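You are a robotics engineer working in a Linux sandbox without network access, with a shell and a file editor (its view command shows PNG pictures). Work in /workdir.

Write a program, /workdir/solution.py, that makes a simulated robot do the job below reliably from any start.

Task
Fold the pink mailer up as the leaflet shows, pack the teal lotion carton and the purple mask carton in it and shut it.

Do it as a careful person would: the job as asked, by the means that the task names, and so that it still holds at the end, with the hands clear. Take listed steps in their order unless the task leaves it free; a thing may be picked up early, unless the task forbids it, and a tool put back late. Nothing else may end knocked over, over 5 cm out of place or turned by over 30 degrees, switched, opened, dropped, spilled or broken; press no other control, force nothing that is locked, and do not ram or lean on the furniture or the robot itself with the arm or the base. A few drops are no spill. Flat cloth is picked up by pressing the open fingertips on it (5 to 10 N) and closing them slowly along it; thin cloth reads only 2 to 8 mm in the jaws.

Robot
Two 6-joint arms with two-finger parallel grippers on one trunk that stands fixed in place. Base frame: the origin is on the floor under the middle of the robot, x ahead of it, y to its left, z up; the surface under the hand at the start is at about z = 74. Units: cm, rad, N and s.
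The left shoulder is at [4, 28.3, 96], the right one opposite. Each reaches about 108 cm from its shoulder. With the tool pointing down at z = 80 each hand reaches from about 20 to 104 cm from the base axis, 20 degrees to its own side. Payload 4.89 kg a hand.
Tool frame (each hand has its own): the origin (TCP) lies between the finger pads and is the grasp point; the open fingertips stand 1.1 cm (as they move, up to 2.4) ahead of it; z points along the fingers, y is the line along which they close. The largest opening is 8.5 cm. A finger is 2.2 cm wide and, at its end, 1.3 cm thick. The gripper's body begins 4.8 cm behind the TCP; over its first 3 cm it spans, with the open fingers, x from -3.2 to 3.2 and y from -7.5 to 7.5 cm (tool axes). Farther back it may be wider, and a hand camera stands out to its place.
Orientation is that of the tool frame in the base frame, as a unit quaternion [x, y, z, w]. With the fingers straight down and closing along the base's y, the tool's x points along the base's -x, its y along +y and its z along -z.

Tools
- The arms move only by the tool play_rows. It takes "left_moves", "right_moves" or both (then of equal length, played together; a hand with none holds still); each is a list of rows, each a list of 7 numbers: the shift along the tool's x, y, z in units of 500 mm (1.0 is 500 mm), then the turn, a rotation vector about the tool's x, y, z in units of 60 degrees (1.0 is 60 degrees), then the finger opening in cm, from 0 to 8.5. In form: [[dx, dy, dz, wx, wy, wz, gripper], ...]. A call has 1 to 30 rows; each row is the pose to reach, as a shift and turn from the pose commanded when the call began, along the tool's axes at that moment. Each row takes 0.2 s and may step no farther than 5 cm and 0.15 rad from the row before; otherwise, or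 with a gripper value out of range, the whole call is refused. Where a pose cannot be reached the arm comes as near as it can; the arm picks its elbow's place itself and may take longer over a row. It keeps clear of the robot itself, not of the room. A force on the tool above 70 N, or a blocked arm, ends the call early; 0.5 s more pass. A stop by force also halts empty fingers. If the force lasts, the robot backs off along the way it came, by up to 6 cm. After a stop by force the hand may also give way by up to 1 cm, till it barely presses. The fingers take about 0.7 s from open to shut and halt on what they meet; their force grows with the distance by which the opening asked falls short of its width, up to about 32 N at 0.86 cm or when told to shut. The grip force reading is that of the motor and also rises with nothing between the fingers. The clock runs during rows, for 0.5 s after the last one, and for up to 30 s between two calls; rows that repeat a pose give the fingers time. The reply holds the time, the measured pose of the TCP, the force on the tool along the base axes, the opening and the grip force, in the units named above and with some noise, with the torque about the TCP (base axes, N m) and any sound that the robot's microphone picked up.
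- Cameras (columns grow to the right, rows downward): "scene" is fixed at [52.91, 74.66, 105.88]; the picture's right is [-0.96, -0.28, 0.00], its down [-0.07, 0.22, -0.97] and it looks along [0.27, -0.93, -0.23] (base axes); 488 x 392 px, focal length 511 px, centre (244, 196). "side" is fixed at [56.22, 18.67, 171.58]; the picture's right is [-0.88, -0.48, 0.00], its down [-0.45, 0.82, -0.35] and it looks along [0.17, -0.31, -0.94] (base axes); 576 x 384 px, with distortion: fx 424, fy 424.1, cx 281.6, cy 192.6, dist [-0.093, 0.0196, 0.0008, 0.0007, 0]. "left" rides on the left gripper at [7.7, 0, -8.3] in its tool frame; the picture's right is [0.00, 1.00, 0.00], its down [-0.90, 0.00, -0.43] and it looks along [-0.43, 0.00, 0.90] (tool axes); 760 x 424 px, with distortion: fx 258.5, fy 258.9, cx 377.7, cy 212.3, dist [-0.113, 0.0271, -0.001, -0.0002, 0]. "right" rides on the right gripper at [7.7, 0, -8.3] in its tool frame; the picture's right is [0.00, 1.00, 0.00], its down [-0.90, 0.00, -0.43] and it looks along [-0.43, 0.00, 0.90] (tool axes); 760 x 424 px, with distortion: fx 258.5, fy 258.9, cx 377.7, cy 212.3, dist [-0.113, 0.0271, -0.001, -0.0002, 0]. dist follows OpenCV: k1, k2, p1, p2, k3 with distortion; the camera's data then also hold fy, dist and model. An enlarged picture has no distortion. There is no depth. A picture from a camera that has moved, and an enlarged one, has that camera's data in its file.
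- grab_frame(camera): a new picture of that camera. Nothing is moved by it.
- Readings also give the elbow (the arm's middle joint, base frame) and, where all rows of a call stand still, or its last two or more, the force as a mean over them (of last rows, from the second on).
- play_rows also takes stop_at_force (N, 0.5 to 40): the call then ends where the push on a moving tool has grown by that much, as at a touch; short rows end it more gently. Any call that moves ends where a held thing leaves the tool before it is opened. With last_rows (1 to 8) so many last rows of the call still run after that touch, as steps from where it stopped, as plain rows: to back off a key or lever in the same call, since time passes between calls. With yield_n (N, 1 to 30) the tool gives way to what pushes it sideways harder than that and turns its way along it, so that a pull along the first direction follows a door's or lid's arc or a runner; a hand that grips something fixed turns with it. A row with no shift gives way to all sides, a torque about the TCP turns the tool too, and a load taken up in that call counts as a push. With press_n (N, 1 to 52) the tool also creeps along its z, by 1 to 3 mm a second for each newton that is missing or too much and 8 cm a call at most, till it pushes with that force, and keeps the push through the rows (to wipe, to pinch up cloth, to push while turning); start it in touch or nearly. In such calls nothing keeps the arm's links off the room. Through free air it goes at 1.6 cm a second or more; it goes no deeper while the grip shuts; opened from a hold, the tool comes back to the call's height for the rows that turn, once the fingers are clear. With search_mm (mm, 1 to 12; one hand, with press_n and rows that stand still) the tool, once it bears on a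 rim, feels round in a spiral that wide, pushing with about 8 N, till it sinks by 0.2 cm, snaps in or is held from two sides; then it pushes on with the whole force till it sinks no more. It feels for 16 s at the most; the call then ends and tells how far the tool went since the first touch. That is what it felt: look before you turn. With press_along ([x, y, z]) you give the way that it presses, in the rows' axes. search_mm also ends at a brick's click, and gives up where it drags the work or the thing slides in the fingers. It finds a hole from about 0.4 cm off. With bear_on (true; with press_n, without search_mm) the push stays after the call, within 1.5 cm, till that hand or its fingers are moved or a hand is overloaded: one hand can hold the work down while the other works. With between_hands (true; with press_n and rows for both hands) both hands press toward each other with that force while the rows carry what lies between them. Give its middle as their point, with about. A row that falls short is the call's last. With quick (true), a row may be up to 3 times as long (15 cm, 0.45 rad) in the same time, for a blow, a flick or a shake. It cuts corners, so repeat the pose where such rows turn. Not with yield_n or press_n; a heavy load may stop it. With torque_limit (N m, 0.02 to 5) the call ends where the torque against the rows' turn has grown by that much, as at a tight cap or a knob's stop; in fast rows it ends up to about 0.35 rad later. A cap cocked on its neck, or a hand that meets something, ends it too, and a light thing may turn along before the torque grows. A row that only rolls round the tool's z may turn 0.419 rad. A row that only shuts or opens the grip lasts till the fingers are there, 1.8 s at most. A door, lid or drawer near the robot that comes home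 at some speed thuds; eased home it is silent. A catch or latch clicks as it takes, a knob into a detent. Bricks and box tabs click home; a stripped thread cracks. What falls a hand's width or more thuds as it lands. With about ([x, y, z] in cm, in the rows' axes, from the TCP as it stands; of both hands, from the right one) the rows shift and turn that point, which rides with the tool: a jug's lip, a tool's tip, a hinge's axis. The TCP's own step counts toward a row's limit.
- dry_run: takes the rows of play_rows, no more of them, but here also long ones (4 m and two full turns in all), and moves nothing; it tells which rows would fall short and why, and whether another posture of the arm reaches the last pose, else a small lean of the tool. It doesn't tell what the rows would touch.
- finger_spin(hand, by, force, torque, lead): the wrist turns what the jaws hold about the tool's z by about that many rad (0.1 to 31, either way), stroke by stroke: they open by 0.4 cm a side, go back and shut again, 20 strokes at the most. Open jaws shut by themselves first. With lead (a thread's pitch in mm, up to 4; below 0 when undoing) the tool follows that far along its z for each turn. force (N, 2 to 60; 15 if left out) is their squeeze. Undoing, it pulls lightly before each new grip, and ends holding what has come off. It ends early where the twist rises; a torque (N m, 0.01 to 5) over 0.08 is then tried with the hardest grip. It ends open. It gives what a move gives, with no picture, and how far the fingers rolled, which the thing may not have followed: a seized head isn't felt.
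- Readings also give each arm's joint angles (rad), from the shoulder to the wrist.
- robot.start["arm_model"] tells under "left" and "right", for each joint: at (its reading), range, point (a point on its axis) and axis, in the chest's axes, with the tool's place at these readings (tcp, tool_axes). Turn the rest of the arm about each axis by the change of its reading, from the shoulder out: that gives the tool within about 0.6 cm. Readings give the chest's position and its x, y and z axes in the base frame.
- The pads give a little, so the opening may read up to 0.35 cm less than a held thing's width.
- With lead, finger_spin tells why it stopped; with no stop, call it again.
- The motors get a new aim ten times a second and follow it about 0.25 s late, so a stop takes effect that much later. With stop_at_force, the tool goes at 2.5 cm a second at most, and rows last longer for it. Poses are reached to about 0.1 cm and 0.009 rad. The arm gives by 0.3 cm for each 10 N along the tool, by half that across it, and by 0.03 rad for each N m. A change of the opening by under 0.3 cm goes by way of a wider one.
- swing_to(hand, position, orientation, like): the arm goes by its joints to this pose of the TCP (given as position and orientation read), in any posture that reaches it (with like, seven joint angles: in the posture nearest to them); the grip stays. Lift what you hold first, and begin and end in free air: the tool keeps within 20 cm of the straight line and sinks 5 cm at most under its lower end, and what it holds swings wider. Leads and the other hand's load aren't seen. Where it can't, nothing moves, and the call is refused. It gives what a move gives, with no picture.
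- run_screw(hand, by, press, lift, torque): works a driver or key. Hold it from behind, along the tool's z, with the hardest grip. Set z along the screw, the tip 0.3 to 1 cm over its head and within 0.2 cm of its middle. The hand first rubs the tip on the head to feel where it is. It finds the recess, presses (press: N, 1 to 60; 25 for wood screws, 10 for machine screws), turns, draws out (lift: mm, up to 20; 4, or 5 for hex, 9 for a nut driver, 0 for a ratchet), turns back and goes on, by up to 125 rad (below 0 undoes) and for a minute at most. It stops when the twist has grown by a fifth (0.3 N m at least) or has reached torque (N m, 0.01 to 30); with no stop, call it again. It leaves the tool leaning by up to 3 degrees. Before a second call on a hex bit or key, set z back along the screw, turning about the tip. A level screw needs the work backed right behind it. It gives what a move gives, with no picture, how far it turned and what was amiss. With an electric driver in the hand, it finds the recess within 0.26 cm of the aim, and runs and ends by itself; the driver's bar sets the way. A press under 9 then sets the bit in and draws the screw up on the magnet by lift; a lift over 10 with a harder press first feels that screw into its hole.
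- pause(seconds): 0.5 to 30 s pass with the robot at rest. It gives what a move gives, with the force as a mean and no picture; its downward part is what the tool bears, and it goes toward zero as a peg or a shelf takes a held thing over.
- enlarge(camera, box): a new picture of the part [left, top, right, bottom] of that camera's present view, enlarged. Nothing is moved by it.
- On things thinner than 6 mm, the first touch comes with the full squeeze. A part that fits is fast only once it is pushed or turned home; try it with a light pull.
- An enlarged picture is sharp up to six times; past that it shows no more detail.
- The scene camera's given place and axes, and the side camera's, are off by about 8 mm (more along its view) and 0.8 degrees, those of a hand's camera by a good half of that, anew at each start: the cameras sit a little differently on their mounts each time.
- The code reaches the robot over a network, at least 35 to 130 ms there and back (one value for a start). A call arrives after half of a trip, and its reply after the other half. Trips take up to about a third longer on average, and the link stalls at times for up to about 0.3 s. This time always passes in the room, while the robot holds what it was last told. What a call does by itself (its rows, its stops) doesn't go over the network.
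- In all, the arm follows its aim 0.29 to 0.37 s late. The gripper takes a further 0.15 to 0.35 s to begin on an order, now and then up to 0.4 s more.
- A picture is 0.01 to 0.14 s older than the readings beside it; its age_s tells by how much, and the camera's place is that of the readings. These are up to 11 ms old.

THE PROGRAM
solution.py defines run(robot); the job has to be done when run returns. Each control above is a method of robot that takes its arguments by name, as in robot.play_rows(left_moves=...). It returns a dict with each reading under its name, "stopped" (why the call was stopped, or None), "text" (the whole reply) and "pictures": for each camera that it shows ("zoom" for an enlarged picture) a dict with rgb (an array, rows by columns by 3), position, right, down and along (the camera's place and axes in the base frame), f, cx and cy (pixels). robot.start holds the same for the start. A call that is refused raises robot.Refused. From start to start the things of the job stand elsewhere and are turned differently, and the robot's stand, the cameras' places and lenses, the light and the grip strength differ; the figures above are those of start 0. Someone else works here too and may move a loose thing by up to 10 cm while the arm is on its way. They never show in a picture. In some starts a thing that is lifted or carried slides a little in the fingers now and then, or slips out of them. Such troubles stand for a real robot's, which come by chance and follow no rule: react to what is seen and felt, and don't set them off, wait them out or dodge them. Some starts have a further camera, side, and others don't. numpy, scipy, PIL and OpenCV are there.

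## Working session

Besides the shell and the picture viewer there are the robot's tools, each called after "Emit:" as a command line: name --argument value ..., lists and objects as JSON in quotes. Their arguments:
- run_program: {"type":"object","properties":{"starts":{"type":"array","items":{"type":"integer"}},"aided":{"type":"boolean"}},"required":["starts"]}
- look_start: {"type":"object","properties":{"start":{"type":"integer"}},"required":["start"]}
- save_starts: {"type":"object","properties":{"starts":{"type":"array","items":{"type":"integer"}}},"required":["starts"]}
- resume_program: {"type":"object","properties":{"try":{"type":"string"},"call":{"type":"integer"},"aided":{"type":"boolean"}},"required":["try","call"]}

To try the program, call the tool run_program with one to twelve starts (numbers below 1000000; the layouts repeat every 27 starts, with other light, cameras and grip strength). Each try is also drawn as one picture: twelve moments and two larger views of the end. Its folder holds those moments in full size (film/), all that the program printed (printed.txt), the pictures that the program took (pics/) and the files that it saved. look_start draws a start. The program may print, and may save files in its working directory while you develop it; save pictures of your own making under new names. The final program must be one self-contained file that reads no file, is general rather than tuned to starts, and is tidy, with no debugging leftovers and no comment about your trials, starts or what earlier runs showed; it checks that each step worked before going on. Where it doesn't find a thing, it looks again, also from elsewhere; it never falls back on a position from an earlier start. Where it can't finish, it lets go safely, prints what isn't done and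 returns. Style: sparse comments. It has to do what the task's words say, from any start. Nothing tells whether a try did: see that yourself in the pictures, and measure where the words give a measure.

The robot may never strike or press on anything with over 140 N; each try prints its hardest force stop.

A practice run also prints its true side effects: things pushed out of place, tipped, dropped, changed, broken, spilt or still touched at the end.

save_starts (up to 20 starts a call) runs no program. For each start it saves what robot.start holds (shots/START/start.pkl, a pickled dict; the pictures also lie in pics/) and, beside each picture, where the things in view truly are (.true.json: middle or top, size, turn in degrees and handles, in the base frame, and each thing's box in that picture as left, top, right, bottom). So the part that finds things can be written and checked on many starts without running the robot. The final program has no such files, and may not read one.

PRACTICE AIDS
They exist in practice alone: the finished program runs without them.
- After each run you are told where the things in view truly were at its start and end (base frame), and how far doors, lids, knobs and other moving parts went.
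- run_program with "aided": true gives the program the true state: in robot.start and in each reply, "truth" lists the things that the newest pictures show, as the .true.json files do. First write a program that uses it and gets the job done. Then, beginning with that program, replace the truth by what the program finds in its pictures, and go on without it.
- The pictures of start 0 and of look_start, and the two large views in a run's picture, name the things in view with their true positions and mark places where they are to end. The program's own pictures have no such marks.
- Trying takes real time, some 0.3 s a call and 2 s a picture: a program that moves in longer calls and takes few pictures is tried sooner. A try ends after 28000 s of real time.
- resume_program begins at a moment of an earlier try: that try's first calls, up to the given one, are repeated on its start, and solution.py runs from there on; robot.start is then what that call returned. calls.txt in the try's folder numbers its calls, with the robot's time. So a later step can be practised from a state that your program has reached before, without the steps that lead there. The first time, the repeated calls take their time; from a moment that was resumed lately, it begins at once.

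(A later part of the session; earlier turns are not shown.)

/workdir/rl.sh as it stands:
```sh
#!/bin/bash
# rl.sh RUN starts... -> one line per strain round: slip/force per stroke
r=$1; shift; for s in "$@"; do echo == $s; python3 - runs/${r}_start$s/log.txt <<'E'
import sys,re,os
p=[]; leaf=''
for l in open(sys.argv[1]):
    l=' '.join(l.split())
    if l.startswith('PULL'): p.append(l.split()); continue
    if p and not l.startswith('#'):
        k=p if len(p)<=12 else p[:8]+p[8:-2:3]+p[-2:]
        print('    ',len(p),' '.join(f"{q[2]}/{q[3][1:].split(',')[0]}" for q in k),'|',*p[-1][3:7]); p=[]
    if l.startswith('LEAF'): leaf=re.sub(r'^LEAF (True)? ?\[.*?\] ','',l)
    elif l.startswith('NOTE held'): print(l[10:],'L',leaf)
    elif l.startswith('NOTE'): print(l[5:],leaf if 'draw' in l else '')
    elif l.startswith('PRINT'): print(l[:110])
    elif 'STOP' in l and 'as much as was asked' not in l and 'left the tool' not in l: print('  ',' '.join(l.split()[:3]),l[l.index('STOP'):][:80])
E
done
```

```bash
cd /workdir && sed -n 1,345p dev/job.py
```

```text
SURVEY = [((22, 62, 37), (-90, 10, 0)), ((22, 76, 34), (0, 0, 90)), ((22, 76, 34), (0, 0, -90))]
SECOND_SURVEY = [((36, 60, 40), (-90, 15, 0)), ((13, 64, 41), (-90, 15, 0)), ((34, 72, 37), (0, 0, 90))]
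PRESS_POINTS = [(18.5, 0), (-18.5, 0), (12, 0), (-12, 0), (0, -8.5), (6, -8.5), (-6, -8.5), (0, 23.5),
                (5, 18.5), (-5, 18.5), (0, 13), (6, 8), (-6, 8), (6, 0), (-6, 0)]
MIDDLE = (0, 4.5, 0)
HANDLES = {'front': 5.5, 'left inner': 2.5, 'right inner': 2.5}
BOARD_POSES = [(0, 0, 1), (0, 23, 2.6), (22, 0, 1.4), (40, 0, 1.6)]
FREE = {'x': 9, 'y': 9, 'yaw': 20}
ROLLED = {'outer': 90, 'top': 84, 'inner': 96, 'front ear': 90, 'back ear': 90}
LIDS = [{'lid': a, 'flap': b} for a, b in ((90, 88), (0, 45), (30, 50), (58, 65), (0, 0), (25, 0), (55, 0))]


def flap_crease(lid):
    return vec(5.3 - 9.96 * sin(lid), 6.22 + 9.96 * cos(lid))


def on_wall(frame, out, up, tilt, grip=SHUT):
    """Pose with the jaws astride a wall that stands at this tilt on the frame's x axis."""
    return (*tip(frame.at(0, -out, up), frame.tool(-90, 90 - tilt, 90))[:2], grip)


def on_board(leaflet, along, height, lean, twist=0., grip=SHUT):
    """Pose with the fingertips against the leaflet's board."""
    board, slope = place_of(leaflet), LEAFLET.slope
    normal = board.dir(0, -sin(slope), cos(slope))
    point = board.at(along, height * cos(slope), .4 + height * sin(slope))
    return against(point, normal, rotv(normal * np.radians(-twist)) @ board.tool(-90, lean), grip)


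def within_reach(side, p):
    return np.hypot(p[0] - 4, p[1] + 28.3 * side) < 91


def on_side(side, angles):
    return {f'{HAND[side]} {part}': angle for part, angle in angles.items()}


def looseness(state):
    """How far each entry of the mailer's state may be from what is expected."""
    spread = dict(FREE)
    for wall in ('front', 'back'):
        if state.get(wall):
            spread[wall] = 8
            spread.update({f'{h} {wall} ear': 12 for h in HANDS if not state.get(h + ' outer')})
    if state.get('back'):
        spread.update({part: 12 if abs(state.get(part, 0)) > 20 else 2 for part in ('lid', 'flap', 'left wing', 'right wing')})
    spread.update({h + ' outer': 4 for h in HANDS if state.get(h + ' outer')})
    spread.update({h + ' inner': 10 for h in HANDS if state.get(h + ' inner') and not state.get(h + ' outer')})
    return spread


def near(a, b, distance, angle):
    return np.linalg.norm((a.origin - b.origin)[:2]) < distance and abs(wrap(a.yaw - b.yaw)) < angle


class Job:
    def __init__(self, robot):
        self.robot, self.arms = robot, Arms(robot)
        self.cameras = {h: Camera() for h in HANDS}
        self.top, self.cartons, self.strength, self.speed, self.seen = 74., {}, 56, np.zeros(3), 0.
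        self.spot = self.mailer = self.leaflet = self.taken = self.grasp = None

    # Looking

    def look(self, *hands):
        return [View(self.robot.grab_frame(camera=h)['pictures'][h], self.cameras[h]) for h in hands or HANDS]

    def tour(self, stops):
        views, floor = [], Place([0, 0, self.top])
        for point, lean in stops:
            self.arms.both(*([tip(floor.on(side).at(*point), floor.on(side).tool(*lean))] for side in HAND), step=4.5, settle=2)
            views += self.look()
        return views

    def survey(self):
        """Find the blank, calibrate both hand cameras on its outline, then find the rest."""
        anywhere = {'x': 78, 'y': 0, 'z': self.top, 'yaw': 0}
        for stops in (SURVEY, SECOND_SURVEY, SURVEY):
            views = self.tour(stops)
            for camera in self.cameras.values():
                camera.mount = np.zeros(6)
            guess = search(MAILER, views, anywhere, np.arange(52, 102, 2.5), np.arange(-40, 41, 2.5), np.arange(0, 360, 10))
            self.mailer, quality = fit(MAILER, views, guess, FREE, calibrate=True)
            self.edge = table_edge(views, self.top)
            if quality > .65 and self.edge:
                break
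        else:
            raise Trouble('the flat mailer or the table edge is not found')
        self.see_leaflet(views)
        self.home = self.leaflet and dict(self.leaflet)
        known = Plan.cover(MAILER, self.mailer)
        for carton in (TEAL, PURPLE):
            self.cartons[carton] = anywhere
            self.find_carton(carton, views)
            known |= Plan.cover(carton, self.cartons[carton])
        self.clutter = Plan.clutter(views, self.top, known) & (Plan.x > self.edge + 1)
        blocked = Plan.y[self.clutter & (Plan.x < self.edge + 28) & (Plan.distance(known) > 4)]
        right, left = blocked[blocked < -15].max(initial=-75), blocked[blocked > 15].min(initial=75)
        centre = np.clip(0, right + 41, left - 41) if left - right > 82 else (left + right) / 2
        self.spot = Place([self.edge + 7.6, centre, self.top], -90)
        self.reversed = Place([max(self.edge + 12.5, 72.5), centre, self.top], 90)

    def see_leaflet(self, views):
        guess = self.leaflet or {'x': self.edge + 43, 'y': 0, 'z': self.top, 'yaw': -90}
        xs, ys = (np.arange(-r, r + 1, 1.5) for r in ((12, 12) if self.leaflet else (19.5, 42)))
        guess = search(LEAFLET, views, guess, guess['x'] + xs, guess['y'] + ys, guess['yaw'] + np.arange(-45, 46, 5))
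        found, quality = fit(LEAFLET, views, guess, FREE)
        if quality > .5:
            self.leaflet = found
        return quality > .5

    def see_carton(self, carton, views, radius):
        state = self.cartons[carton]
        for wide in (False, True):
            if wide:
                xs, ys = (np.arange(max(state[k] - radius, a), min(state[k] + radius, b), 1.5) for k, a, b in (('x', 50, 112), ('y', -62, 62)))
                state = search(carton, views, state, xs, ys, np.arange(0, 180, 15))
            found, quality = fit(carton, views, state, FREE, reaches=(9, 6, 4, 3, 3))
            if quality > .45 and agreement(carton, views, found) > 9:
                self.cartons[carton] = found
                return True
        return False

    def find_carton(self, carton, views):
        if not (self.see_carton(carton, views, 70) or any(self.see_carton(carton, self.tour(s), 70) for s in (SECOND_SURVEY, SURVEY))):
            raise Trouble(f'the {carton.name} is not found')

    def see_mailer(self, views, options=({},), radius=14, good=.55):
        """Fit each set of crease angles and keep the one that the pictures bear out, the first if in doubt."""
        for wide in (False, True):
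            fits = []
            for option in options:
                guess = {**self.mailer, **option}
                if wide:
                    steps, turn = np.arange(-radius, radius + 1, 2.), 48 if radius < 30 or guess.get('back') else 180
                    guess = search(MAILER, views, guess, guess['x'] + steps, guess['y'] + steps, guess['yaw'] + np.arange(-turn, turn + 1, 6))
                state, quality = fit(MAILER, views, guess, looseness(guess))
                fits.append((agreement(MAILER, views, state) + 4 * (not fits), quality, state))
            _, quality, state = max(fits, key=lambda f: f[0])
            if quality > good:
                self.mailer, self.seen = state, self.arms.last['time']
                return True
        return False

    def locate(self, *options):
        """Stand by and find the mailer; from elsewhere if that fails."""
        self.stand_by()
        self.views = self.look()
        if not self.see_mailer(self.views, options or ({},)):
            self.views = self.tour(SECOND_SURVEY)
            self.stand_by()
            if not any(self.see_mailer(self.views, options or ({},), radius) for radius in (24, 44)):
                raise Trouble('the mailer is not found in the shape expected')
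        return place_of(self.mailer)

    def confirm(self, *hands):
        """The mailer's place once it is held; it must not have been moved since the last look."""
        before = place_of(self.mailer)
        if not self.see_mailer(self.look(*hands)):
            return before
        if not near(before, place_of(self.mailer), 1.6, 6):
            raise Trouble('the mailer has moved')
        return place_of(self.mailer)

    def glance(self, side, *options):
        """Look with one hand while the other holds on."""
        self.stand_by(side)
        if not self.see_mailer(self.look(HAND[side]), options):
            raise Trouble('the mailer is not seen')

    # Common moves

    def stand_by(self, *sides):
        frames = [self.spot.on(side) for side in sides or HAND]
        self.arms.rest({HAND[f.side]: [tip(f.at(25, -8, 22), f.tool(-20, 25))] for f in frames})

    def retreat(self):
        """Put back what was taken, let go and back both hands out along their fingers, then up."""
        arms = self.arms
        if self.taken and arms.opening(self.taken[0]) > 2.5:
            hand, pose = self.taken
            rise = max(self.top + 11 - arms.aim[hand][0][2], 0)
            arms.move({hand: [shifted(arms.aim[hand], rise * UP), shifted(pose, 10 * UP), shifted(pose, 1.5 * UP)]}, step=2)
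            arms.touch(hand, pose)
        self.taken = None
        for hand in sorted(HANDS, key=lambda h: -arms.aim[h][0][2]):
            p, R = arms.pose(hand)
            arms.aim[hand] = p, R, arms.aim[hand][2]
            if .1 < arms.opening(hand) < 6:
                arms.move({hand: [(p, R, max(arms.opening(hand) + 1, 2.5))]}, settle=2)
            out = backed(arms.aim[hand], 7)
            arms.move({hand: [out, shifted(out, UP * np.clip(self.top + 26 - out[0][2], 0, 16))]}, step=2)

    def persist(self, what, step, done, tries=3):
        for _ in range(tries):
            try:
                step()
            except Trouble as trouble:
                print(f'{what}: {trouble}')
                self.retreat()
            if done():
                return
        raise Defeat(f'could not {what}')

    # Cartons

    def grasps(self, carton, state, leans):
        for lean in leans:
            for yaw in sorted((wrap(state['yaw']), wrap(state['yaw'] + 180)), key=abs):
                for side in sorted(HAND, key=lambda s: s * state['y']):
                    if abs(yaw) < 125:
                        yield HAND[side], yaw, lean

    def grasp_pose(self, carton, state, yaw, lean):
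        frame = place_of({**state, 'yaw': yaw - 90})
        return tip(frame.at(0, -max(lean - 15, 0) / 8, .35 + 1.1 * sin(lean)), frame.tool(-90, lean), carton.width)

    def choose_grasp(self, carton, state, leans):
        for hand, yaw, lean in self.grasps(carton, state, leans):
            pose = self.grasp_pose(carton, state, yaw, lean)
            if self.arms.reaches(hand, shifted(pose, 9 * UP), pose):
                return hand, yaw, lean

    def pick(self, carton, leans):
        """Take the carton across its width; gives the hand and the tool's lean."""
        arms, wide = self.arms, min(carton.width + 3, OPEN)
        state = self.cartons[carton]
        grasp = self.choose_grasp(carton, state, leans)
        if not grasp:
            raise Trouble(f'the {carton.name} is out of reach')
        hand, yaw, lean = grasp
        pose = (*self.grasp_pose(carton, state, yaw, lean)[:2], wide)
        arms.go(hand, shifted(pose, UP * 20 - 5 * vec(1, 0, 0)), shifted(pose, 9 * UP), settle=2)
        self.see_carton(carton, self.look(hand), 14)
        now = self.cartons[carton]
        yaw += (now['yaw'] - yaw + 90) % 180 - 90
        if np.hypot(now['x'] - state['x'], now['y'] - state['y']) > 2 or abs(yaw - grasp[1]) > 15:
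            raise Trouble(f'the {carton.name} has moved')
        pose = (*self.grasp_pose(carton, now, yaw, lean)[:2], wide)
        arms.go(hand, shifted(pose, 3 * UP), step=2.5)
        arms.ease(hand, pose)
        if abs(arms.grip(hand, carton.width - 1) - carton.width) > .55:
            arms.grip(hand, wide)
            raise Trouble(f'the {carton.name} is not in the fingers')
        self.taken = hand, arms.aim[hand]
        arms.shift(hand, 3.5 * UP, step=1.5, carrying=True)
        return hand, lean

    def work_zone(self):
        """Table cells over which the blank and the fingers will pass."""
        x, y = Plan.x - self.edge, Plan.y - self.spot.origin[1]
        zone = (np.abs(y) < 36) & (x < 12) | (np.hypot(x - 9.5, y) < 24.5)
        blank = place_of(self.mailer)
        for _ in range(8):
            way = self.plan_stroke(blank, self.reversed)[0]
            for blank in way:
                zone |= Plan.cover(MAILER, state_of(blank))
            if near(blank, self.reversed, 1, 2):
                break
        return zone

    def park(self, carton, zone):
        arms, state = self.arms, self.cartons[carton]
        room = np.minimum(Plan.distance(zone) - 1.5, Plan.distance(self.clutter) - 5.5)
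        if self.leaflet:
            x, y = Plan.local(place_of(self.leaflet))
            room = np.minimum(room, np.maximum(np.abs(x) - LEAFLET.width / 2, -y) - 10)
        for other in set(self.cartons) - {carton}:
            room = np.minimum(room, Plan.distance(Plan.cover(other, self.cartons[other])) - 4)
        spots = [{**state, 'x': self.edge + x, 'y': y, 'yaw': 0} for x in range(12, 27, 2) for y in range(-58, 59, 2)]
        spots.sort(key=lambda s: np.hypot(s['x'] - state['x'], s['y'] - state['y']) - 30 * min(room[Plan.cover(carton, s)].min(), 0))
        hand, lean = self.pick(carton, (carton.lean, 20, 30))
        spot = next((s for s in spots[:12] if arms.reaches(hand, self.grasp_pose(carton, s, 0, min(lean, carton.lean)))), spots[0])
        pose = (*self.grasp_pose(carton, spot, 0, lean)[:2], arms.aim[hand][2])
        arms.go(hand, shifted(pose, 3.5 * UP), shifted(pose, 1.5 * UP), step=2.5, carrying=True)
        arms.touch(hand, pose)
        self.cartons[carton], self.taken = spot, None
        arms.grip(hand, carton.width + 2)
        arms.shift(hand, 14 * UP)

    def set_aside(self, carton, zone):
        try:
            self.park(carton, zone)
        except Trouble as trouble:
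            print(f'move the {carton.name} aside: {trouble}')
            self.retreat()
        self.locate()
        self.see_leaflet(self.views)
        self.find_carton(carton, self.views)

    def clear_way(self):
        """Move aside each carton that is in the way or too far off for packing."""
        for carton in self.cartons:
            def clear():
                state = self.cartons[carton]
                return (Plan.distance(self.work_zone())[Plan.cover(carton, state)].min() > .5
                        and self.choose_grasp(carton, state, [carton.lean]))

            if not clear():
                self.persist(f'move the {carton.name} aside', lambda: self.set_aside(carton, self.work_zone()), clear, 4)

    def put_in(self, carton):
        """The teal carton goes on the floor against the back wall, the purple one across it."""
        arms = self.arms
        hand, _ = self.pick(carton, [carton.lean])
        side, grip = -1 if hand == 'left' else 1, arms.aim[hand][2]
        y, z, lean, roll = (.4, .78, 10, 0) if carton is TEAL else (-.5, 4.1, 20, 90)

        def at(frame, x, y, z):
            return (*tip(frame.at(x, y, z), frame.tool(-90, lean, roll), carton.width)[:2], grip)

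        frame = place_of(self.mailer).on(side)
        arms.go(hand, at(frame, 23, -1, 4.5), at(frame, 17, -1, 8.3), step=2.5, settle=2, carrying=True)
        self.see_mailer(self.look(HAND[-side]))
        frame = place_of(self.mailer).on(side)
        arms.go(hand, at(frame, 17, -1, 8.3), at(frame, 0, -1, 8.3), at(frame, 0, y, 7.8), step=2, carrying=True)
        arms.touch(hand, at(frame, 0, y, z), step=.6)
        if arms.pose(hand)[0][2] > at(frame, 0, y, z + .9)[0][2]:
            raise Trouble(f'the {carton.name} does not go in')
        self.taken = None
        arms.grip(hand, carton.width + 1)
        arms.go(hand, backed(arms.aim[hand], 2), backed(arms.aim[hand], 12), step=2)

    def is_inside(self, carton, box):
        frame = box.on(-1 if box.origin[1] > 0 else 1)
        hand = HAND[frame.side]
        self.arms.go(hand, tip(frame.at(2, 1, 26), frame.tool(-90, 10)), settle=2)
        view, = self.look(hand)
        self.stand_by(frame.side)
        x, y = np.meshgrid(np.arange(-7.75, 8, .5), np.arange(-4.75, 5, .5))
        opening = box.origin + np.dstack([x, y, 0 * x + 6.2]) @ box.axes.T
        return sample(view.colours[carton.colour][0], view.project(opening)).sum() / 4 > 6

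    def pack(self, carton):
        def packed():
            if self.is_inside(carton, self.locate()):
                return True
            self.find_carton(carton, self.views)

        self.see_carton(carton, self.views, 14)
        self.persist(f'pack the {carton.name}', lambda: self.put_in(carton), packed, 4)
        del self.cartons[carton]
```

```bash
cd /workdir && sed -n 346,700p dev/job.py
```

```text
    # Freeing the blank from the leaflet's stand

    def under_stand(self):
        return place_of(self.leaflet).local(MAILER.rim(self.mailer)).T[:2]

    def hook(self):
        """Place on the stand of a side wall's tab that may hang behind the board while the wall itself is out."""
        for side in HAND:
            along, depth, _ = place_of(self.leaflet).local(place_of(self.mailer).at(21.55 * side, 0, 0))
            if self.mailer.get(HAND[-side] + ' inner') and abs(along) < LEAFLET.width / 2 + 1.2 and -1.4 < depth < 1:
                return along, depth

    def catch(self, beyond=-.5):
        """Where along the stand the blank reaches under it, and how deep."""
        if not self.leaflet:
            return None
        x, y = self.under_stand()
        under = (np.abs(x) < LEAFLET.width / 2) & (y > beyond)
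        if self.hook() or not under.any():
            return self.hook()
        depth = y[under].max()
        ends = x[under & (y > min(.2, depth - .1)) & ((y < 1.2) | (np.abs(x) > LEAFLET.width / 2 - .7))]
        middle = (ends.min() + ends.max()) / 2 if len(ends) else x[under].mean()
        return np.clip(x[under][y[under].argmax()], middle - 2, middle + 2), depth

    def catch_point(self):
        return place_of(self.leaflet).at(self.catch()[0], 0, 0)

    def crease(self, wall):
        """Frame on the middle of a wall's crease, its y pointing into the blank."""
        blank, (_, point, (x, y), _) = place_of(self.mailer), PANELS[wall]
        return Place(blank.at(*point, CARD / 2), blank.yaw + np.degrees(np.arctan2(x, -y)))

    def far_wall(self):
        def merit(crease):
            return crease.dir(0, 1, 0) @ (unit(self.catch_point() - crease.origin) + vec(.5, 0, 0))

        return max(HANDLES, key=lambda wall: merit(self.crease(wall)))

    def skew(self, wall):
        return wrap(self.leaflet['yaw'] - self.crease(wall).yaw)

    def handle(self, wall):
        """Point of the crease from which the pull is nearly square to the wall."""
        crease, half = self.crease(wall), HANDLES[wall]
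        x, y, _ = crease.local(self.catch_point())
        slant = np.tan(np.radians(.3 * self.skew(wall)))
        low, high = (-half, half - 3.5) if slant > 0 else (3.5 - half, half)
        return Place(crease.at(np.clip(x + y * slant, low, high), 0, 0), crease.yaw)

    def near_end(self, wall):
        crease = self.crease(wall)
        return Place(crease.at(-HANDLES[wall] * np.clip(8 * crease.dir(1, 0, 0)[0], -1, 1), 0, 0), crease.yaw)

    def see_both(self):
        bent = [{wall: angle} for wall in HANDLES if self.mailer.get(wall) for angle in (55, 18)]
        self.locate(*bent)
        if not self.see_leaflet(self.views):
            self.leaflet = None
            if not any(self.see_leaflet(self.tour(stops)) for stops in (SURVEY[:1], SECOND_SURVEY)):
                self.leaflet = dict(self.home)
                raise Trouble('the leaflet is not seen')

    def track(self, point):
        """A caught blank may creep by itself: look again and note how fast this point of it goes."""
        before, then = point(), self.seen
        if self.see_mailer(self.look(), good=.4):
            self.speed = (point() - before) / (self.seen - then + .5)
        if np.linalg.norm(self.speed) > 1.3:
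            self.speed = np.zeros(3)
            raise Trouble('the mailer has moved')

    def shortfall(self, wall):
        end = self.near_end(wall)
        return end.at(0, -2.4, 0)[0] + abs(end.dir(1.1, 0, 0)[0]) + .5 - self.edge + 5 * self.speed[0]

    def make_room(self, by):
        """Set aside the cartons that blank and stand would meet on this way."""
        x, y = Plan.local(place_of(self.leaflet))
        both = Plan.cover(MAILER, self.mailer) | (np.abs(x) < LEAFLET.width / 2 + 2) & (y > -4) & (y < LEAFLET.depth)
        swept = np.any([np.roll(both, (2 * t * by[1::-1]).astype(int), (0, 1)) for t in np.linspace(0, 1, 16)], axis=0)
        for carton, state in list(self.cartons.items()):
            if swept[Plan.cover(carton, state)].any():
                self.set_aside(carton, Plan.distance(swept) < 3)

    def draw_out(self, wall):
        """Slide the blank, and the stand with it, until the wall overhangs the table."""
        self.make_room(vec(-max(self.shortfall(wall), 0) - 3, 0, 0))
        for extra in range(3, 11):
            _log('  NOTE draw', wall, self.catch() and round(self.shortfall(wall), 1), self.speed[:2])
            if not self.catch() or self.shortfall(wall) < 0:
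                return
            blank = place_of(self.mailer)
            self.slide(Place(blank.origin - vec(1.1 * self.shortfall(wall) + extra + 14 * max(self.speed[0], 0), 0, 0), blank.yaw), caught=True)
            self.leaflet['x'] += self.mailer['x'] - blank.origin[0]
            if self.speed[0] > .25 and self.shortfall(wall) < -3:
                return
            self.see_both()
        raise Trouble('the blank does not slide')

    def take_wall(self, wall, side):
        """Bend the overhanging wall upright and seat the fingertips in its crease, where it cannot pull out."""
        arms, hand = self.arms, HAND[side]
        arms.go(hand, shifted(on_wall(self.near_end(wall).on(side), 3, .2, 50, OPEN), 9 * UP + 3 * self.speed), step=4.5, settle=1)
        self.track(lambda: self.crease(wall).origin)
        frame = Place(self.near_end(wall).origin + 4 * self.speed, self.crease(wall).yaw, side)
        out = max(-.4, (frame.origin[0] + abs(frame.dir(1.1, 0, 0)[0]) + .4 - self.edge) / frame.dir(0, 1, 0)[0] - 3.4)
        if out > 1.1:
            raise Trouble('the blank has crept back onto the table')
        self.mailer[wall] = 100
        arms.go(hand, on_wall(frame, 3, .2, 50, OPEN))
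        arms.go(hand, on_wall(frame, out, .2, 50, OPEN), on_wall(frame, out + .2, 1.5, 50, 7.5), on_wall(frame, 1.2, 1.9, 50), step=.7, settle=2)
        arms.grip(hand, SHUT)
        seat = Place(np.maximum(frame.origin, [self.edge + 2.5, -99, 0]), frame.yaw, side)
        arms.go(hand, on_wall(frame, 0, 3.4, 90), on_wall(seat, 0, 3.4, 90), step=1, turn=.1)
        self.pinch(hand)
        arms.go(hand, on_wall(seat, 0, 3.4, 90, .9), on_wall(seat, 0, 3.4, 90, .9), on_wall(seat, 0, -.15, 90, .9), step=.5, settle=2)
        self.seat(seat)
        self.move_both(seat.origin - self.near_end(wall).origin)

    def retake_wall(self, frame):
        """Take the raised wall anew, from above or from elsewhere along its crease."""
        arms, hand, wide = self.arms, HAND[frame.side], on_wall(frame, .7, .6, 85, 8)
        across, _, height = frame.local(arms.fingertips(hand))
        arms.go(hand, shifted(wide, frame.dir(across, 0, 0) if height < 3 else 8 * UP), settle=3)
        arms.go(hand, wide, on_wall(frame, 0, .2, 90), step=1.5, settle=1)
        self.seat(frame)

    def seat(self, frame):
        self.pinch(HAND[frame.side])
        self.arms.go(HAND[frame.side], on_wall(frame, 0, -.1 if frame.origin[0] > self.edge + 1 else .3, 100), turn=.1)
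        self.grasp = frame

    def move_both(self, by):
        for state in (self.mailer, self.leaflet):
            state.update(x=state['x'] + by[0], y=state['y'] + by[1])

    def draw_by(self, distance):
        """Move the held blank, and the stand with it, toward the robot."""
        frame = Place(self.grasp.origin - vec(distance, 0, 0), self.grasp.yaw, self.grasp.side)
        self.arms.go(HAND[frame.side], on_wall(self.grasp, 0, .4, 100), on_wall(frame, 0, .4, 100), step=1.2)
        self.seat(frame)

    def watch(self, along):
        """Look at blank and stand while one hand holds the wall."""
        arms, side = self.arms, -self.grasp.side
        board = place_of(self.leaflet).on(side)
        beside = 13 + max(board.local(self.grasp.origin)[0], side * along)
        for back in (13, 22):
            pose = tip(board.at(beside + back - 13, -back, 5 + back), board.tool(-35, 28), OPEN)
            if arms.move({HAND[side]: [pose]}, settle=2):
                arms.wait(.5)
            arms.aim[HAND[side]] = (*arms.pose(HAND[side]), OPEN)
            views = self.look(HAND[side])
            if self.see_mailer(views, good=.4) and self.see_leaflet(views):
                return
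        raise Trouble('the blank and the stand are not both seen')

    def reach_board(self, along, turns, grip, advance):
        """Pose of the free hand on the board; first moves the work to where that is in reach."""
        side = -self.grasp.side
        for nearer in np.arange(min(self.grasp.origin[0] - self.edge - 2.5, 0), 15, 1.2):
            for lean, twist, height in BOARD_POSES[1::-1] if self.mailer.get('front') else BOARD_POSES:
                pose, by = on_board(self.leaflet, along, height, lean, twist * side, grip), vec(-nearer, 0, 0)
                if self.arms.reaches(HAND[side], *[shifted(swung(pose, self.catch_point(), UP, t), by + advance) for t in turns]):
                    if abs(nearer) > .5:
                        self.draw_by(nearer)
                        self.move_both(by)
                    return shifted(pose, by)
        raise Trouble('the leaflet is out of reach')

    def strain(self, along, way, turns, hard, grip=OPEN):
        """Draw blank and stand apart along this way while the hand on the board twists the stand through these turns.

        For a hard pull the holding hand presses on the table, which adds friction to its pinch, and the other hand advances.
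        """
        arms, holder, hand = self.arms, HAND[self.grasp.side], HAND[-self.grasp.side]
        pose = self.reach_board(along, (0, min(turns), max(turns)), grip, (4.5 if hard else 1) * way)
        ahead, catch, seated = place_of(self.leaflet).dir(0, 1, 0), self.catch_point(), arms.aim[holder]
        pressed, limit = hard and self.grasp.origin[0] > self.edge + 1, np.clip(self.catch()[1] + 5.5, 7, 8.5 if hard else 10)
        held, aid, swing = (shifted(seated, -.65 * UP), 20, 4) if pressed else (shifted(seated, .3 * UP), 0, 8)
        arms.go(hand, shifted(pose, 6 * UP - ahead), shifted(pose, -1.2 * ahead))
        arms.touch(hand, shifted(pose, 1.5 * ahead), step=.5)
        arms.go(holder, held, settle=1)
        stop, turn, drawn, step, phase, pulls = arms.aim[hand], 0, 0, 1.4, 0, []
        while len(pulls) < (50 if hard else 30) and drawn < limit and phase < len(turns):
            twist = np.clip(turns[phase] - turn, -swing, swing)
            turn, drawn = turn + twist, drawn + step
            stopped = arms.move({holder: [shifted(held, -drawn * way * (not pressed))],
                                 hand: [shifted(swung(stop, catch, UP, turn), drawn * way * pressed)]}, step=.7, turn=.1, settle=2)
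            pull, gap = -arms.force(hand) @ way, arms.opening(holder)
            pulls.append(pull)
            _log(f"  PULL {turn:.0f} {turn:.0f}:{drawn - pull / 16:.1f} P{pull:.0f},{arms.force(holder) @ way:.0f},{arms.force(hand) @ np.cross(UP, way):.0f},{arms.force(hand)[2]:.0f} g{gap:.2f} M{arms.last[hand + '_moment'][2]:.1f} A{arms.force(holder) @ np.cross(UP, way):.0f},{arms.force(holder)[2]:.0f}", stopped or '')
            if gap > .7:
                self.strength = np.clip(pull - aid, self.strength - 8, self.strength - 2).clip(30)
            if stopped or not .1 < gap < 1.3 or len(pulls) > 2 and max(pulls[-2:]) < 5:
                break
            wanted = min(self.strength + aid, 62 if hard else 44 + 4 * phase, pull if gap > .6 else 99)
            jammed = phase and -arms.last[hand + '_moment'][2] * np.sign(twist) > .037 * pull > .9
            if jammed or abs(turn - turns[phase]) < .1 and (pull > wanted - 5 or phase and twist or len(pulls) > 6 + 4 * hard):
                phase += 1
                if hard and (jammed or not twist):
                    arms.wait(6)
            room = min(wanted + arms.force(hand) @ way, 65 - np.linalg.norm(arms.force(hand)))
            step = np.clip(room / 18, -.6, 1.1 if pull < 22 else .5 if hard else .9)
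        _log(_snap(self, holder))
        slack = max(-arms.force(hand) @ way, 0) / 16 * way
        by = (slack + arms.aim[holder][0] - held[0]) * [1, 1, 0] * (not pressed)
        eased, ahead = shifted(arms.aim[hand], -slack * pressed), rz(turn) @ ahead
        arms.run({holder: [arms.aim[holder], shifted(seated, by)], hand: [eased]}, step=1)
        arms.go(hand, shifted(eased, -1.2 * ahead), shifted(eased, 7 * UP - ahead), step=2)
        self.grasp = Place(self.grasp.origin + by, self.grasp.yaw, self.grasp.side)
        self.mailer.update(state_of(Place(place_of(self.mailer).origin + by, self.mailer['yaw'])))
        self.leaflet.update(state_of(Place(catch + rz(turn * .6) @ (place_of(self.leaflet).origin - catch), self.leaflet['yaw'] + turn * .6)))

    def work_loose(self, wall, hard):
        """Twisting walks the card out; a flap must stay askew, and once it sits square in the joint it needs a long lever."""
        side, board, skew = self.grasp.side, place_of(self.leaflet), self.skew(wall)
        lever = hard and wall == 'front' and abs(skew) < 7
        place = Place(self.crease(wall).at(-side * HANDLES[wall], 0, 0), self.crease(wall).yaw) if lever else self.handle(wall)
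        if not near(place, self.grasp, 2, 7) or not .15 < self.arms.opening(HAND[side]) < .6:
            self.retake_wall(place.on(side))
            _log('  NOTE regrip')
        _log('  NOTE', 'lever' if lever else 'hard' if hard else 'soft')
        if lever:
            along = np.clip(board.local(place.origin)[0] - 12.5 * side, -19, 19)
            return self.strain(along, unit((board.at(along, 0, 0) - place.origin) * [1, 1, 0]), (0, 0, 0), hard, SHUT)
        way = unit((self.catch_point() - self.grasp.origin) * [1, 1, 0])
        square = np.degrees(np.arcsin(np.cross(board.dir(0, 1, 0), way)[2]))
        swing = np.copysign(20 if self.hook() else 14, square)
        turns = square + vec(-np.clip(square, -11, 11), *(swing, -swing) * (5 if hard else 2), 0)
        if wall == 'front':
            turns = np.copysign(np.maximum((skew + turns) * np.sign(skew), 10), skew) - skew
        self.strain(np.clip(self.catch()[0], -15.5, 15.5), way, turns, hard)

    def pull_free(self):
        """One hand holds the blank by the wall opposite the catch while the other works the stand off it."""
        arms, wall = self.arms, next((wall for wall in HANDLES if self.mailer.get(wall)), self.far_wall())
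        raised = self.mailer.get(wall, 0) > 35
        if not raised:
            self.draw_out(wall)
        if not self.catch():
            return
        along, depths = self.catch()[0], []
        side = 1 if .8 * place_of(self.leaflet).at(along, -14, 0)[1] > self.handle(wall).origin[1] else -1
        if raised:
            self.retake_wall(self.handle(wall).on(side))
            self.mailer[wall] = 100
        else:
            self.take_wall(wall, side)
        while True:
            self.watch(along)
            _log('  NOTE held', HAND[side], 't', round(arms.last['time']), self.grasp.origin[:2].round(), self.crease(wall).local(self.grasp.origin)[:2].round(1), 'skew', round(self.skew(wall)), self.catch() and self.crease(wall).local(self.catch_point())[:2].round(1), 'str', round(self.strength))
            if not self.catch():
                break
            along, depth = self.catch()
            depths.append(depth)
            if len(depths) > 6 and min(depths[-6:]) > min(depths[:-6]) - .3:
                break
            self.work_loose(wall, hard=any(np.diff(depths) > -1.2))
        stuck = self.catch()
        if self.grasp.origin[0] < self.edge + 1:
            self.set_down()
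        arms.grip(HAND[side], 8)
        arms.shift(HAND[side], 12 * UP)
        if stuck:
            raise Defeat("the blank is stuck fast in the leaflet's stand")

    def set_down(self):
        """Bring the held blank back over the table, as far as the stand leaves room, and always far enough to lie there."""
        x, y = self.under_stand()
        room = 30 if self.catch() else -y[np.abs(x) < LEAFLET.width / 2 + 3].max(initial=-30) - 3.5
        by = max(min(self.edge + 2.5 - self.grasp.origin[0], room), self.edge + 4 - place_of(self.mailer).at(*MIDDLE)[0], 0)
        self.draw_by(-by)
        self.mailer['x'] += by

    def push_leaflet(self):
        ahead = place_of(self.leaflet).dir(0, 1, 0)
        now, goal = ([on_board(state, 13 * side, 4.5, 45) for side in HAND] for state in (self.leaflet, self.home))
        self.arms.both(*([shifted(pose, 8 * UP - 5 * ahead), shifted(pose, -2 * ahead)] for pose in now))
        self.arms.move({h: [a, shifted(b, -.5 * ahead)] for h, a, b in zip(HANDS, now, goal)}, step=1, stop_at_force=20)
        self.leaflet = {**self.home, 'x': (self.home['x'] + self.leaflet['x']) / 2}
        self.arms.both(*([shifted(self.arms.aim[h], by) for by in (-3 * ahead, 8 * UP - 8 * ahead)] for h in HANDS))

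    def flatten(self, wall):
        """One fingertip pins the blank while the other rocks down on the wall that served as a handle."""
        blank, overhang = place_of(self.mailer), self.edge - self.crease(wall).origin[0]
        if overhang > 1:
            return self.slide(Place(blank.origin + vec(overhang + 3, 0, 0), blank.yaw))
        frame = self.crease(wall).on(-1 if self.crease(wall).origin[1] > 0 else 1)
        arms, hand, flat = self.arms, HAND[frame.side], tip(frame.at(0, .8, -.35), frame.tool(0, 0, 90), 7.5)
        way = [swung(flat, frame.at(0, 5.2, 0), np.cross(frame.dir(0, -1, 0), UP), a) for a in (36, 24, 12, 0)]
        arms.go(hand, shifted(way[0], 10 * UP), shifted(way[0], 2 * UP))
        arms.go(hand, *way, step=.6, turn=.08)
        arms.wait(8)
        self.lift_off(hand)

    def free_blank(self):
        def seen(test):
            return lambda: self.see_both() or test()

        def back():
            return near(place_of(self.leaflet), place_of(self.home), 3.2, 12) or self.leaflet['x'] > self.home['x'] - 1

        if not self.catch():
            return
        try:
            self.persist('free the blank from the leaflet', self.pull_free, seen(lambda: not self.catch(.3)), 4)
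        finally:
            if not seen(back)():
                self.persist('put the leaflet back', self.push_leaflet, seen(back))
        for wall in HANDLES:
            if self.mailer.get(wall, 0) > 30:
                self.persist('flatten the blank', lambda: self.flatten(wall), seen(lambda: self.mailer[wall] < 30), 4)

    # Moving the mailer

    def plan_stroke(self, blank, goal, haste=1):
        """Largest part of the way to the goal that two fingertips pressed on the blank can slide it."""
        start, end, turn = blank.at(*MIDDLE), goal.at(*MIDDLE), wrap(goal.yaw - blank.yaw)
        if np.linalg.norm(end - start) > 5 and abs(turn) > 15:
            turn = 0.
        best = None
        for part in np.linspace(1, .1, 10):
            if abs(turn * part) > 62:
                continue
            way = []
            for t in np.linspace(0, part, 9):
                yaw = blank.yaw + turn * t
                way.append(Place(start + (end - start) * t - rz(yaw) @ MIDDLE, yaw))
            tracks = [np.array([w.at(x, y, CARD) for w in way]) for x, y in PRESS_POINTS]
            tracks = [t for t in tracks if t[:, 0].min() > self.edge + 2.5 and t[:, 0].max() < max(self.edge + 30, 86)]
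            for a in [t for t in tracks if all(within_reach(-1, p) for p in t)]:
                for b in [t for t in tracks if all(within_reach(1, p) for p in t)]:
                    span = np.linalg.norm(a[0] - b[0])
                    score = part ** haste * min(span, 34) ** 1.5 + .01 * span
                    if (a - b)[:, 1].min() > 15 and (best is None or score > best[0]):
                        best = score, way, (a, b), turn * part
        if best is None:
            raise Trouble('the blank is out of reach')
        return best[1:]

    def slide(self, goal, caught=False):
        arms, blank = self.arms, place_of(self.mailer)
        way, tracks, turn = self.plan_stroke(blank, goal, 3 if caught else 1)
        ways = []
        for side, track in zip(HAND, tracks):
            rolls = np.linspace(-turn / 2, turn / 2, len(track)) * side
            ways.append([against(p, UP, self.spot.on(side).tool(-45, 24, r)) for p, r in zip(track, rolls)])
        arms.both(*([shifted(w[0], 11 * UP)] for w in ways), settle=2)
        if caught:
            self.track(lambda: place_of(self.mailer).at(*MIDDLE))
            lead = place_of(self.mailer).origin - blank.origin + 4 * self.speed
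            ways = [[shifted(p, lead * (1 - k / (len(w) - 1))) for k, p in enumerate(w)] for w in ways]
        else:
```

```bash
cd /workdir && ./rl.sh 068 48 67 58 | cut -c1-200
```

```text
== 48
draw left inner 8.1 [0. 0.] [102.09 -11.53] -96.1 [12.5 0.4]
   #31 t56 slide:1263 STOP stopped in row 6 (right hand): the force on the tool passed its limit at 70
draw left inner 7.4 [ 0.06 -0.05] [101.35 -11.88] -93.7 [12.5 0.4]
   #41 t71 slide:1261 STOP stopped in row 5 (right hand): the force on the tool passed its limit at 70
draw left inner 7.8 [ 0.07 -0.05] [101.85 -12.26] -91.5 [12.6 0.5]
   #52 t88 slide:1263 STOP stopped in row 6 (right hand): the force on the tool passed its limit at 70
draw left inner 6.8 [ 0.07 -0.07] [100.90 -12.44] -89.0 [12.5 0.5]
   #63 t104 slide:1263 STOP stopped in row 3 (right hand): the force on the tool passed its limit at 70
draw left inner 7.4 [ 0.09 -0.07] [101.38 -12.87] -86.1 [12.5 0.5]
   #74 t121 slide:1263 STOP stopped in row 5 (right hand): the force on the tool passed its limit at 70
draw left inner 7.2 [ 0.08 -0.08] [101.15 -13.25] -83.7 [12.4 0.5]
   #85 t137 slide:1263 STOP stopped in row 3 (right hand): the force on the tool passed its limit at 70
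draw left inner 7.7 [ 0.1 -0.09] [101.45 -13.72] -80.9 [12.4 0.4]
   #96 t154 slide:1263 STOP stopped in row 5 (right hand): the force on the tool passed its limit at 70
draw left inner 7.1 [ 0.11 -0.1 ] [100.57 -14.08] -78.4 [12.4 0.5]
   #107 t170 slide:1263 STOP stopped in row 3 (right hand): the force on the tool passed its limit at 70
PRINT free the blank from the leaflet: the blank does not slide
draw left inner 10.2 [ 0.11 -0.11] [102.79 -15.16] -70.2 [12.3 0.3]
   #138 t214 slide:1263 STOP stopped in row 7 (right hand): the force on the tool passed its limit at 70
draw left inner 9.2 [ 0.13 -0.08] [101.45 -15.29] -68.2 [11.9 0.2]
   #149 t233 slide:1263 STOP stopped in row 14 (left hand): the force on the tool passed its limit at 70
draw left inner 1.7 [ 0.08 -0.01] [94.59 -15.71] -70.8 [5.2 0.6]
   #160 t250 slide:1263 STOP stopped in row 8 (right hand): the force on the tool passed its limit at 70
draw left inner -1.7 [-0.02 0.06] [92.33 -15.88] -71.1 [10.6 0.1]
PRINT free the blank from the leaflet: a move was stopped: out of reach
draw left inner 9.8 [-0. 0.02] [104.47 -13.29] -88.5 [13.2 -1.1]
draw left inner 3.6 [ 0.03 -0.02] [97.93 -13.10] -85.8 [12.7 -1.1]
draw left inner -1.6 [ 0.05 -0.01] [92.73 -13.26] -84.2 [12.2 -0.9]
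left t 365 [ 61. -15.] [ 0.7 -0.3] skew 27 [-0.2 37.6] str 56 L [95.24 -15.45] -83.7 [11.7 -0.5]
soft 
     10 -8:-0.2/25 -14:-0.1/38 -14:0.2/39 -22:-0.1/48 -14:0.8/33 -6:1.9/30 -5:2.6/34 -13:4.8/13 -21:6.6/1 -29:7.7/1 | P1,0,-0,2 g0.32 M0.1 A0,0
left t 392 [ 53. -12.] [ 5. -0.3] skew 31 None str 56 L [97.31 -14.96] -79.4 None
   #318 t520 slide:1263 STOP stopped in row 19 (right hand): the force on the tool passed its limit at 7
== 67
draw front 16.3 [0. 0.] [97.34 9.95] -89.8 [16.9 5.2]
draw front -0.9 [ 0.01 -0.01] [81.49 6.88] -99.7 [16.9 5.3]
left t 60 [56. -0.] [4.3 0. ] skew 35 [-5.9 24.8] str 56 L [83.53 6.08] -100.3 [16.9 5.7]
regrip 
soft 
     9 -8:0.1/21 -13:0.2/37 -13:0.3/41 -21:-0.1/50 -13:0.6/38 -10:1.1/41 -18:0.4/53 -10:1.2/41 -18:0.5/52 | P52,46,-2,14 g0.72 M2.1 A5,-1
left t 93 [59. 4.] [-1.2 -0. ] skew 32 [-5.9 24.8] str 52 L [84.05 6.07] -103.2 [16.8 5.9]
hard 
     25 -4:0.2/20 -8:0.2/37 -10:0.2/45 -10:0.5/49 -10:0.8/52 -14:0.9/53 -10:1.6/45 -7:1.6/44 -11:1.5/45 -15:1.5/54 -11:2.0/50 -7:2.2/48 -11:2.3/46 -15:2.5/51 -19:2.4/54 | P54,52,2,13 g0.82 M2.1 A3,9
left t 189 [59. 4.] [ 3.1 -0.1] skew 26 [-5.8 25.5] str 44 L [89.34 7.83] -110.0 [17.2 5.6]
regrip 
hard 
     8 -4:0.2/20 -7:0.3/35 -7:0.5/40 -7:0.7/44 -7:0.9/49 -7:1.1/54 -7:1.3/59 -11:1.7/57 | P57,40,-2,17 g2.71 M2.1 A7,26
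left t 228 [63. 8.] [-1.5 0.1] skew 23 [-5.9 25.6] str 37 L [90.77 8.11] -112.7 [17.2 5.5]
hard 
     36 -3:0.3/18 -3:0.5/31 -3:0.7/37 -3:0.8/43 -3:1.0/48 -3:1.2/52 -7:1.5/54 -11:1.5/53 -7:1.9/50 -4:1.9/50 -8:2.3/46 -4:2.5/45 -13:2.8/49 -1:3.0/48 -8:3.2/49 -9:3.4/45 0:3.9/42 0:4.6/43 -4:4.4/52 | 
left t 324 [63. 8.] [ 4.7 -0.1] skew 22 [-5. 27.8] str 30 L [97.15 11.19] -113.9 [18.3 3.9]
regrip 
hard 
     37 -4:0.1/21 -4:0.4/33 -4:0.5/39 -4:0.7/45 -4:0.9/47 -8:1.0/51 -12:1.0/50 -8:1.4/45 -4:1.7/40 -9:1.4/52 -4:1.9/47 -9:1.6/53 -4:2.1/41 -9:1.7/53 -4:2.1/45 -9:1.7/53 -4:2.3/44 -9:1.9/53 -12:1.7/54 
left t 410 [68. 12.] [-0.2 -0.1] skew 20 [-5. 27.7] str 30 L [97.99 9.90] -116.3 [16.4 3.9]
hard 
     43 0:0.4/16 0:0.7/29 0:0.6/38 0:0.6/46 -4:0.9/48 -8:0.7/51 -4:1.0/47 0:1.1/48 4:1.2/48 -8:0.9/56 4:1.4/48 -8:1.2/52 -2:1.5/48 -0:1.5/51 -10:1.4/52 2:1.8/49 -4:1.8/50 -6:1.8/48 4:2.1/49 -8:1.8/52 
left t 516 [68. 12.] [-0.1 -0.4] skew 22 [-5.4 28.9] str 30 L [98.60 9.32] -113.7 [15.9 2.7]
hard 
     37 -1:0.4/17 -1:0.6/31 -1:0.5/39 -1:0.6/46 -5:0.8/48 -9:0.7/51 -5:0.9/47 -1:1.0/49 2:1.0/49 -10:0.8/54 2:1.1/49 -10:0.9/53 2:1.2/48 -10:1.0/53 2:1.3/50 -10:1.2/51 2:1.3/49 -10:1.2/52 -12:1.1/51 |
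left t 624 [68. 12.] [-0.1 -0.3] skew 22 [-5.5 29.3] str 30 L [98.70 9.04] -112.9 [15.3 2.3]
regrip 
hard 
     25 -4:0.2/19 -5:0.4/33 -5:0.4/42 -5:0.5/48 -9:0.6/49 -5:0.7/48 -2:0.7/49 -6:0.8/49 -10:0.8/50 -6:0.9/50 -2:0.9/50 -6:1.0/49 -10:1.0/51 -6:1.2/50 -10:1.0/52 | P52,42,-1,13 g0.34 M1.9 A-2,9
left t 724 [70. 13.] [-2.4 -0.3] skew 21 [-5.5 29.2] str 30 L [98.74 8.57] -112.8 [14.8 2.4]
hard 
     26 -4:0.3/17 -4:0.5/33 -4:0.4/41 -4:0.5/48 -8:0.7/48 -4:0.7/50 -1:0.7/49 -5:0.8/48 -9:0.6/53 -5:0.8/49 -1:0.9/50 -5:1.0/47 -9:0.9/52 -5:1.1/50 -9:0.9/53 -11:0.9/51 | P51,42,1,15 g0.37 M1.9 A-3,12
left t 821 [70. 13.] [-2.3 -0.3] skew 22 [-5.6 29.4] str 30 L [98.89 8.42] -112.7 [14.8 2.2]
hard 
     26 -4:0.2/19 -4:0.2/36 -4:0.2/44 -4:0.2/50 -8:0.4/48 -4:0.4/49 -1:0.5/48 -5:0.6/48 -9:0.3/54 -5:0.6/50 -1:0.7/49 -5:0.7/49 -9:0.6/52 -5:0.8/49 -9:0.6/52 -12:0.6/51 | P51,42,1,14 g0.37 M1.9 A-3,12
left t 917 [70. 13.] [-2.4 -0.4] skew 22 [-5.6 29.3] str 30 L [98.83 8.31] -113.0 [14.8 2.2]
hard 
     25 -4:0.2/19 -4:0.2/36 -4:0.2/44 -4:0.2/50 -8:0.4/48 -4:0.3/51 -1:0.5/48 -5:0.6/47 -9:0.4/53 -5:0.6/50 -1:0.7/50 -5:0.7/48 -9:0.6/53 -5:0.8/51 -9:0.7/52 | P52,42,-1,14 g0.35 M1.9 A-3,12
left t 1011 [70. 13.] [-2.4 -0.4] skew 22 [-5.6 29.4] str 30 L [98.91 8.27] -113.0 [14.9 2.2]
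hard 
     24 -4:0.1/20 -5:0.2/37 -5:0.1/47 -9:0.3/48 -5:0.3/49 -2:0.3/49 -6:0.4/49 -10:0.4/50 -6:0.5/49 -10:0.2/55 -6:0.6/50 -2:0.6/51 -6:0.6/48 -6:0.7/51 -10:0.5/53 | P53,41,-2,15 g0.34 M2.0 A-4,12
left t 1107 [70. 13.] [-2.3 -0.4] skew 22 [-5.5 29.3] str 30 L [98.86 8.28] -113.3 [14.9 2.3]
hard 
== 58
draw left inner 5.5 [0. 0.] [93.36 -16.61] -87.6 [-7.3 4.6]
draw left inner -0.6 [0.06 0.01] [87.36 -16.03] -84.3 [-7.4 5.2]
left t 82 [56. -9.] [1.3 0.5] skew 1 [-2. 31.4] str 56 L [85.75 -17.95] -97.8 [-7.1 5.7]
regrip 
soft 
     4 0:0.3/17 0:0.7/29 0:1.1/36 -8:0.9/38 | P38,38,-1,4 g1.43 M1.3 A3,-1
left t 106 [55. -6.] [-2. 0.4] skew 0 [-2. 31.1] str 40 L [83.69 -18.71] -99.7 [-7.3 6. ]
hard 
     5 0:0.1/21 0:0.2/36 0:0.4/41 0:0.6/46 -4:0.9/43 | P43,39,-0,8 g1.36 M1.6 A3,3
left t 134 [56. -6.] [-2.1 0.5] skew 0 [-2. 31.1] str 30 L [84.55 -18.76] -100.1 [-7.3 6. ]
hard 
     20 0:0.2/20 0:0.4/34 0:0.5/41 -4:0.5/40 0:0.6/39 4:0.6/39 0:0.6/39 -4:0.6/38 0:0.6/39 12:0.6/39 6:0.9/35 2:0.7/38 6:0.7/38 10:0.8/37 | P37,38,-1,2 g1.31 M-1.2 A-1,3
left t 204 [56. -6.] [-2.2 0.5] skew 0 [-2. 31.1] str 30 L [85.26 -17.05] -96.4 [-7.3 6. ]
hard 
     33 0:-0.1/24 0:0.0/30 0:0.1/36 0:0.3/42 -4:0.4/41 -8:0.5/39 -12:0.4/40 -15:0.5/39 -11:0.7/35 1:0.5/39 -11:0.7/37 -7:0.8/35 -11:0.7/37 -7:0.7/36 -11:0.8/35 -15:0.9/34 -7:0.6/37 -3:0.5/41 | P41,39,
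left t 303 [56. -6.] [-2.1 0.5] skew 1 [-2. 31.2] str 30 L [83.05 -21.91] -106.0 [-7.1 5.9]
regrip 
hard 
     14 0:0.1/21 0:0.4/34 0:0.6/38 -4:0.7/36 0:0.9/34 4:0.7/36 0:0.8/35 -4:0.8/35 0:0.8/36 -4:0.9/35 0:0.8/36 4:0.9/36 | P36,35,1,2 g1.40 M-1.5 A-3,3
left t 381 [56. -6.] [-1.9 0.7] skew 1 [-2. 31.1] str 30 L [83.17 -21.34] -105.1 [-7.2 6. ]
hard 
     6 0:0.2/20 0:0.4/34 0:0.6/39 -4:0.7/37 -8:0.8/36 -12:0.7/36 | P36,36,0,2 g1.31 M1.2 A2,2
left t 407 [56. -6.] [-1.9 0.6] skew 0 [ 2. 31.1] str 30 L [82.55 -22.23] -108.0 [-3.1 5.9]
PRINT Stopped: the blank is stuck fast in the leaflet's stand. Not done: fold the back wall up, fold the front
```

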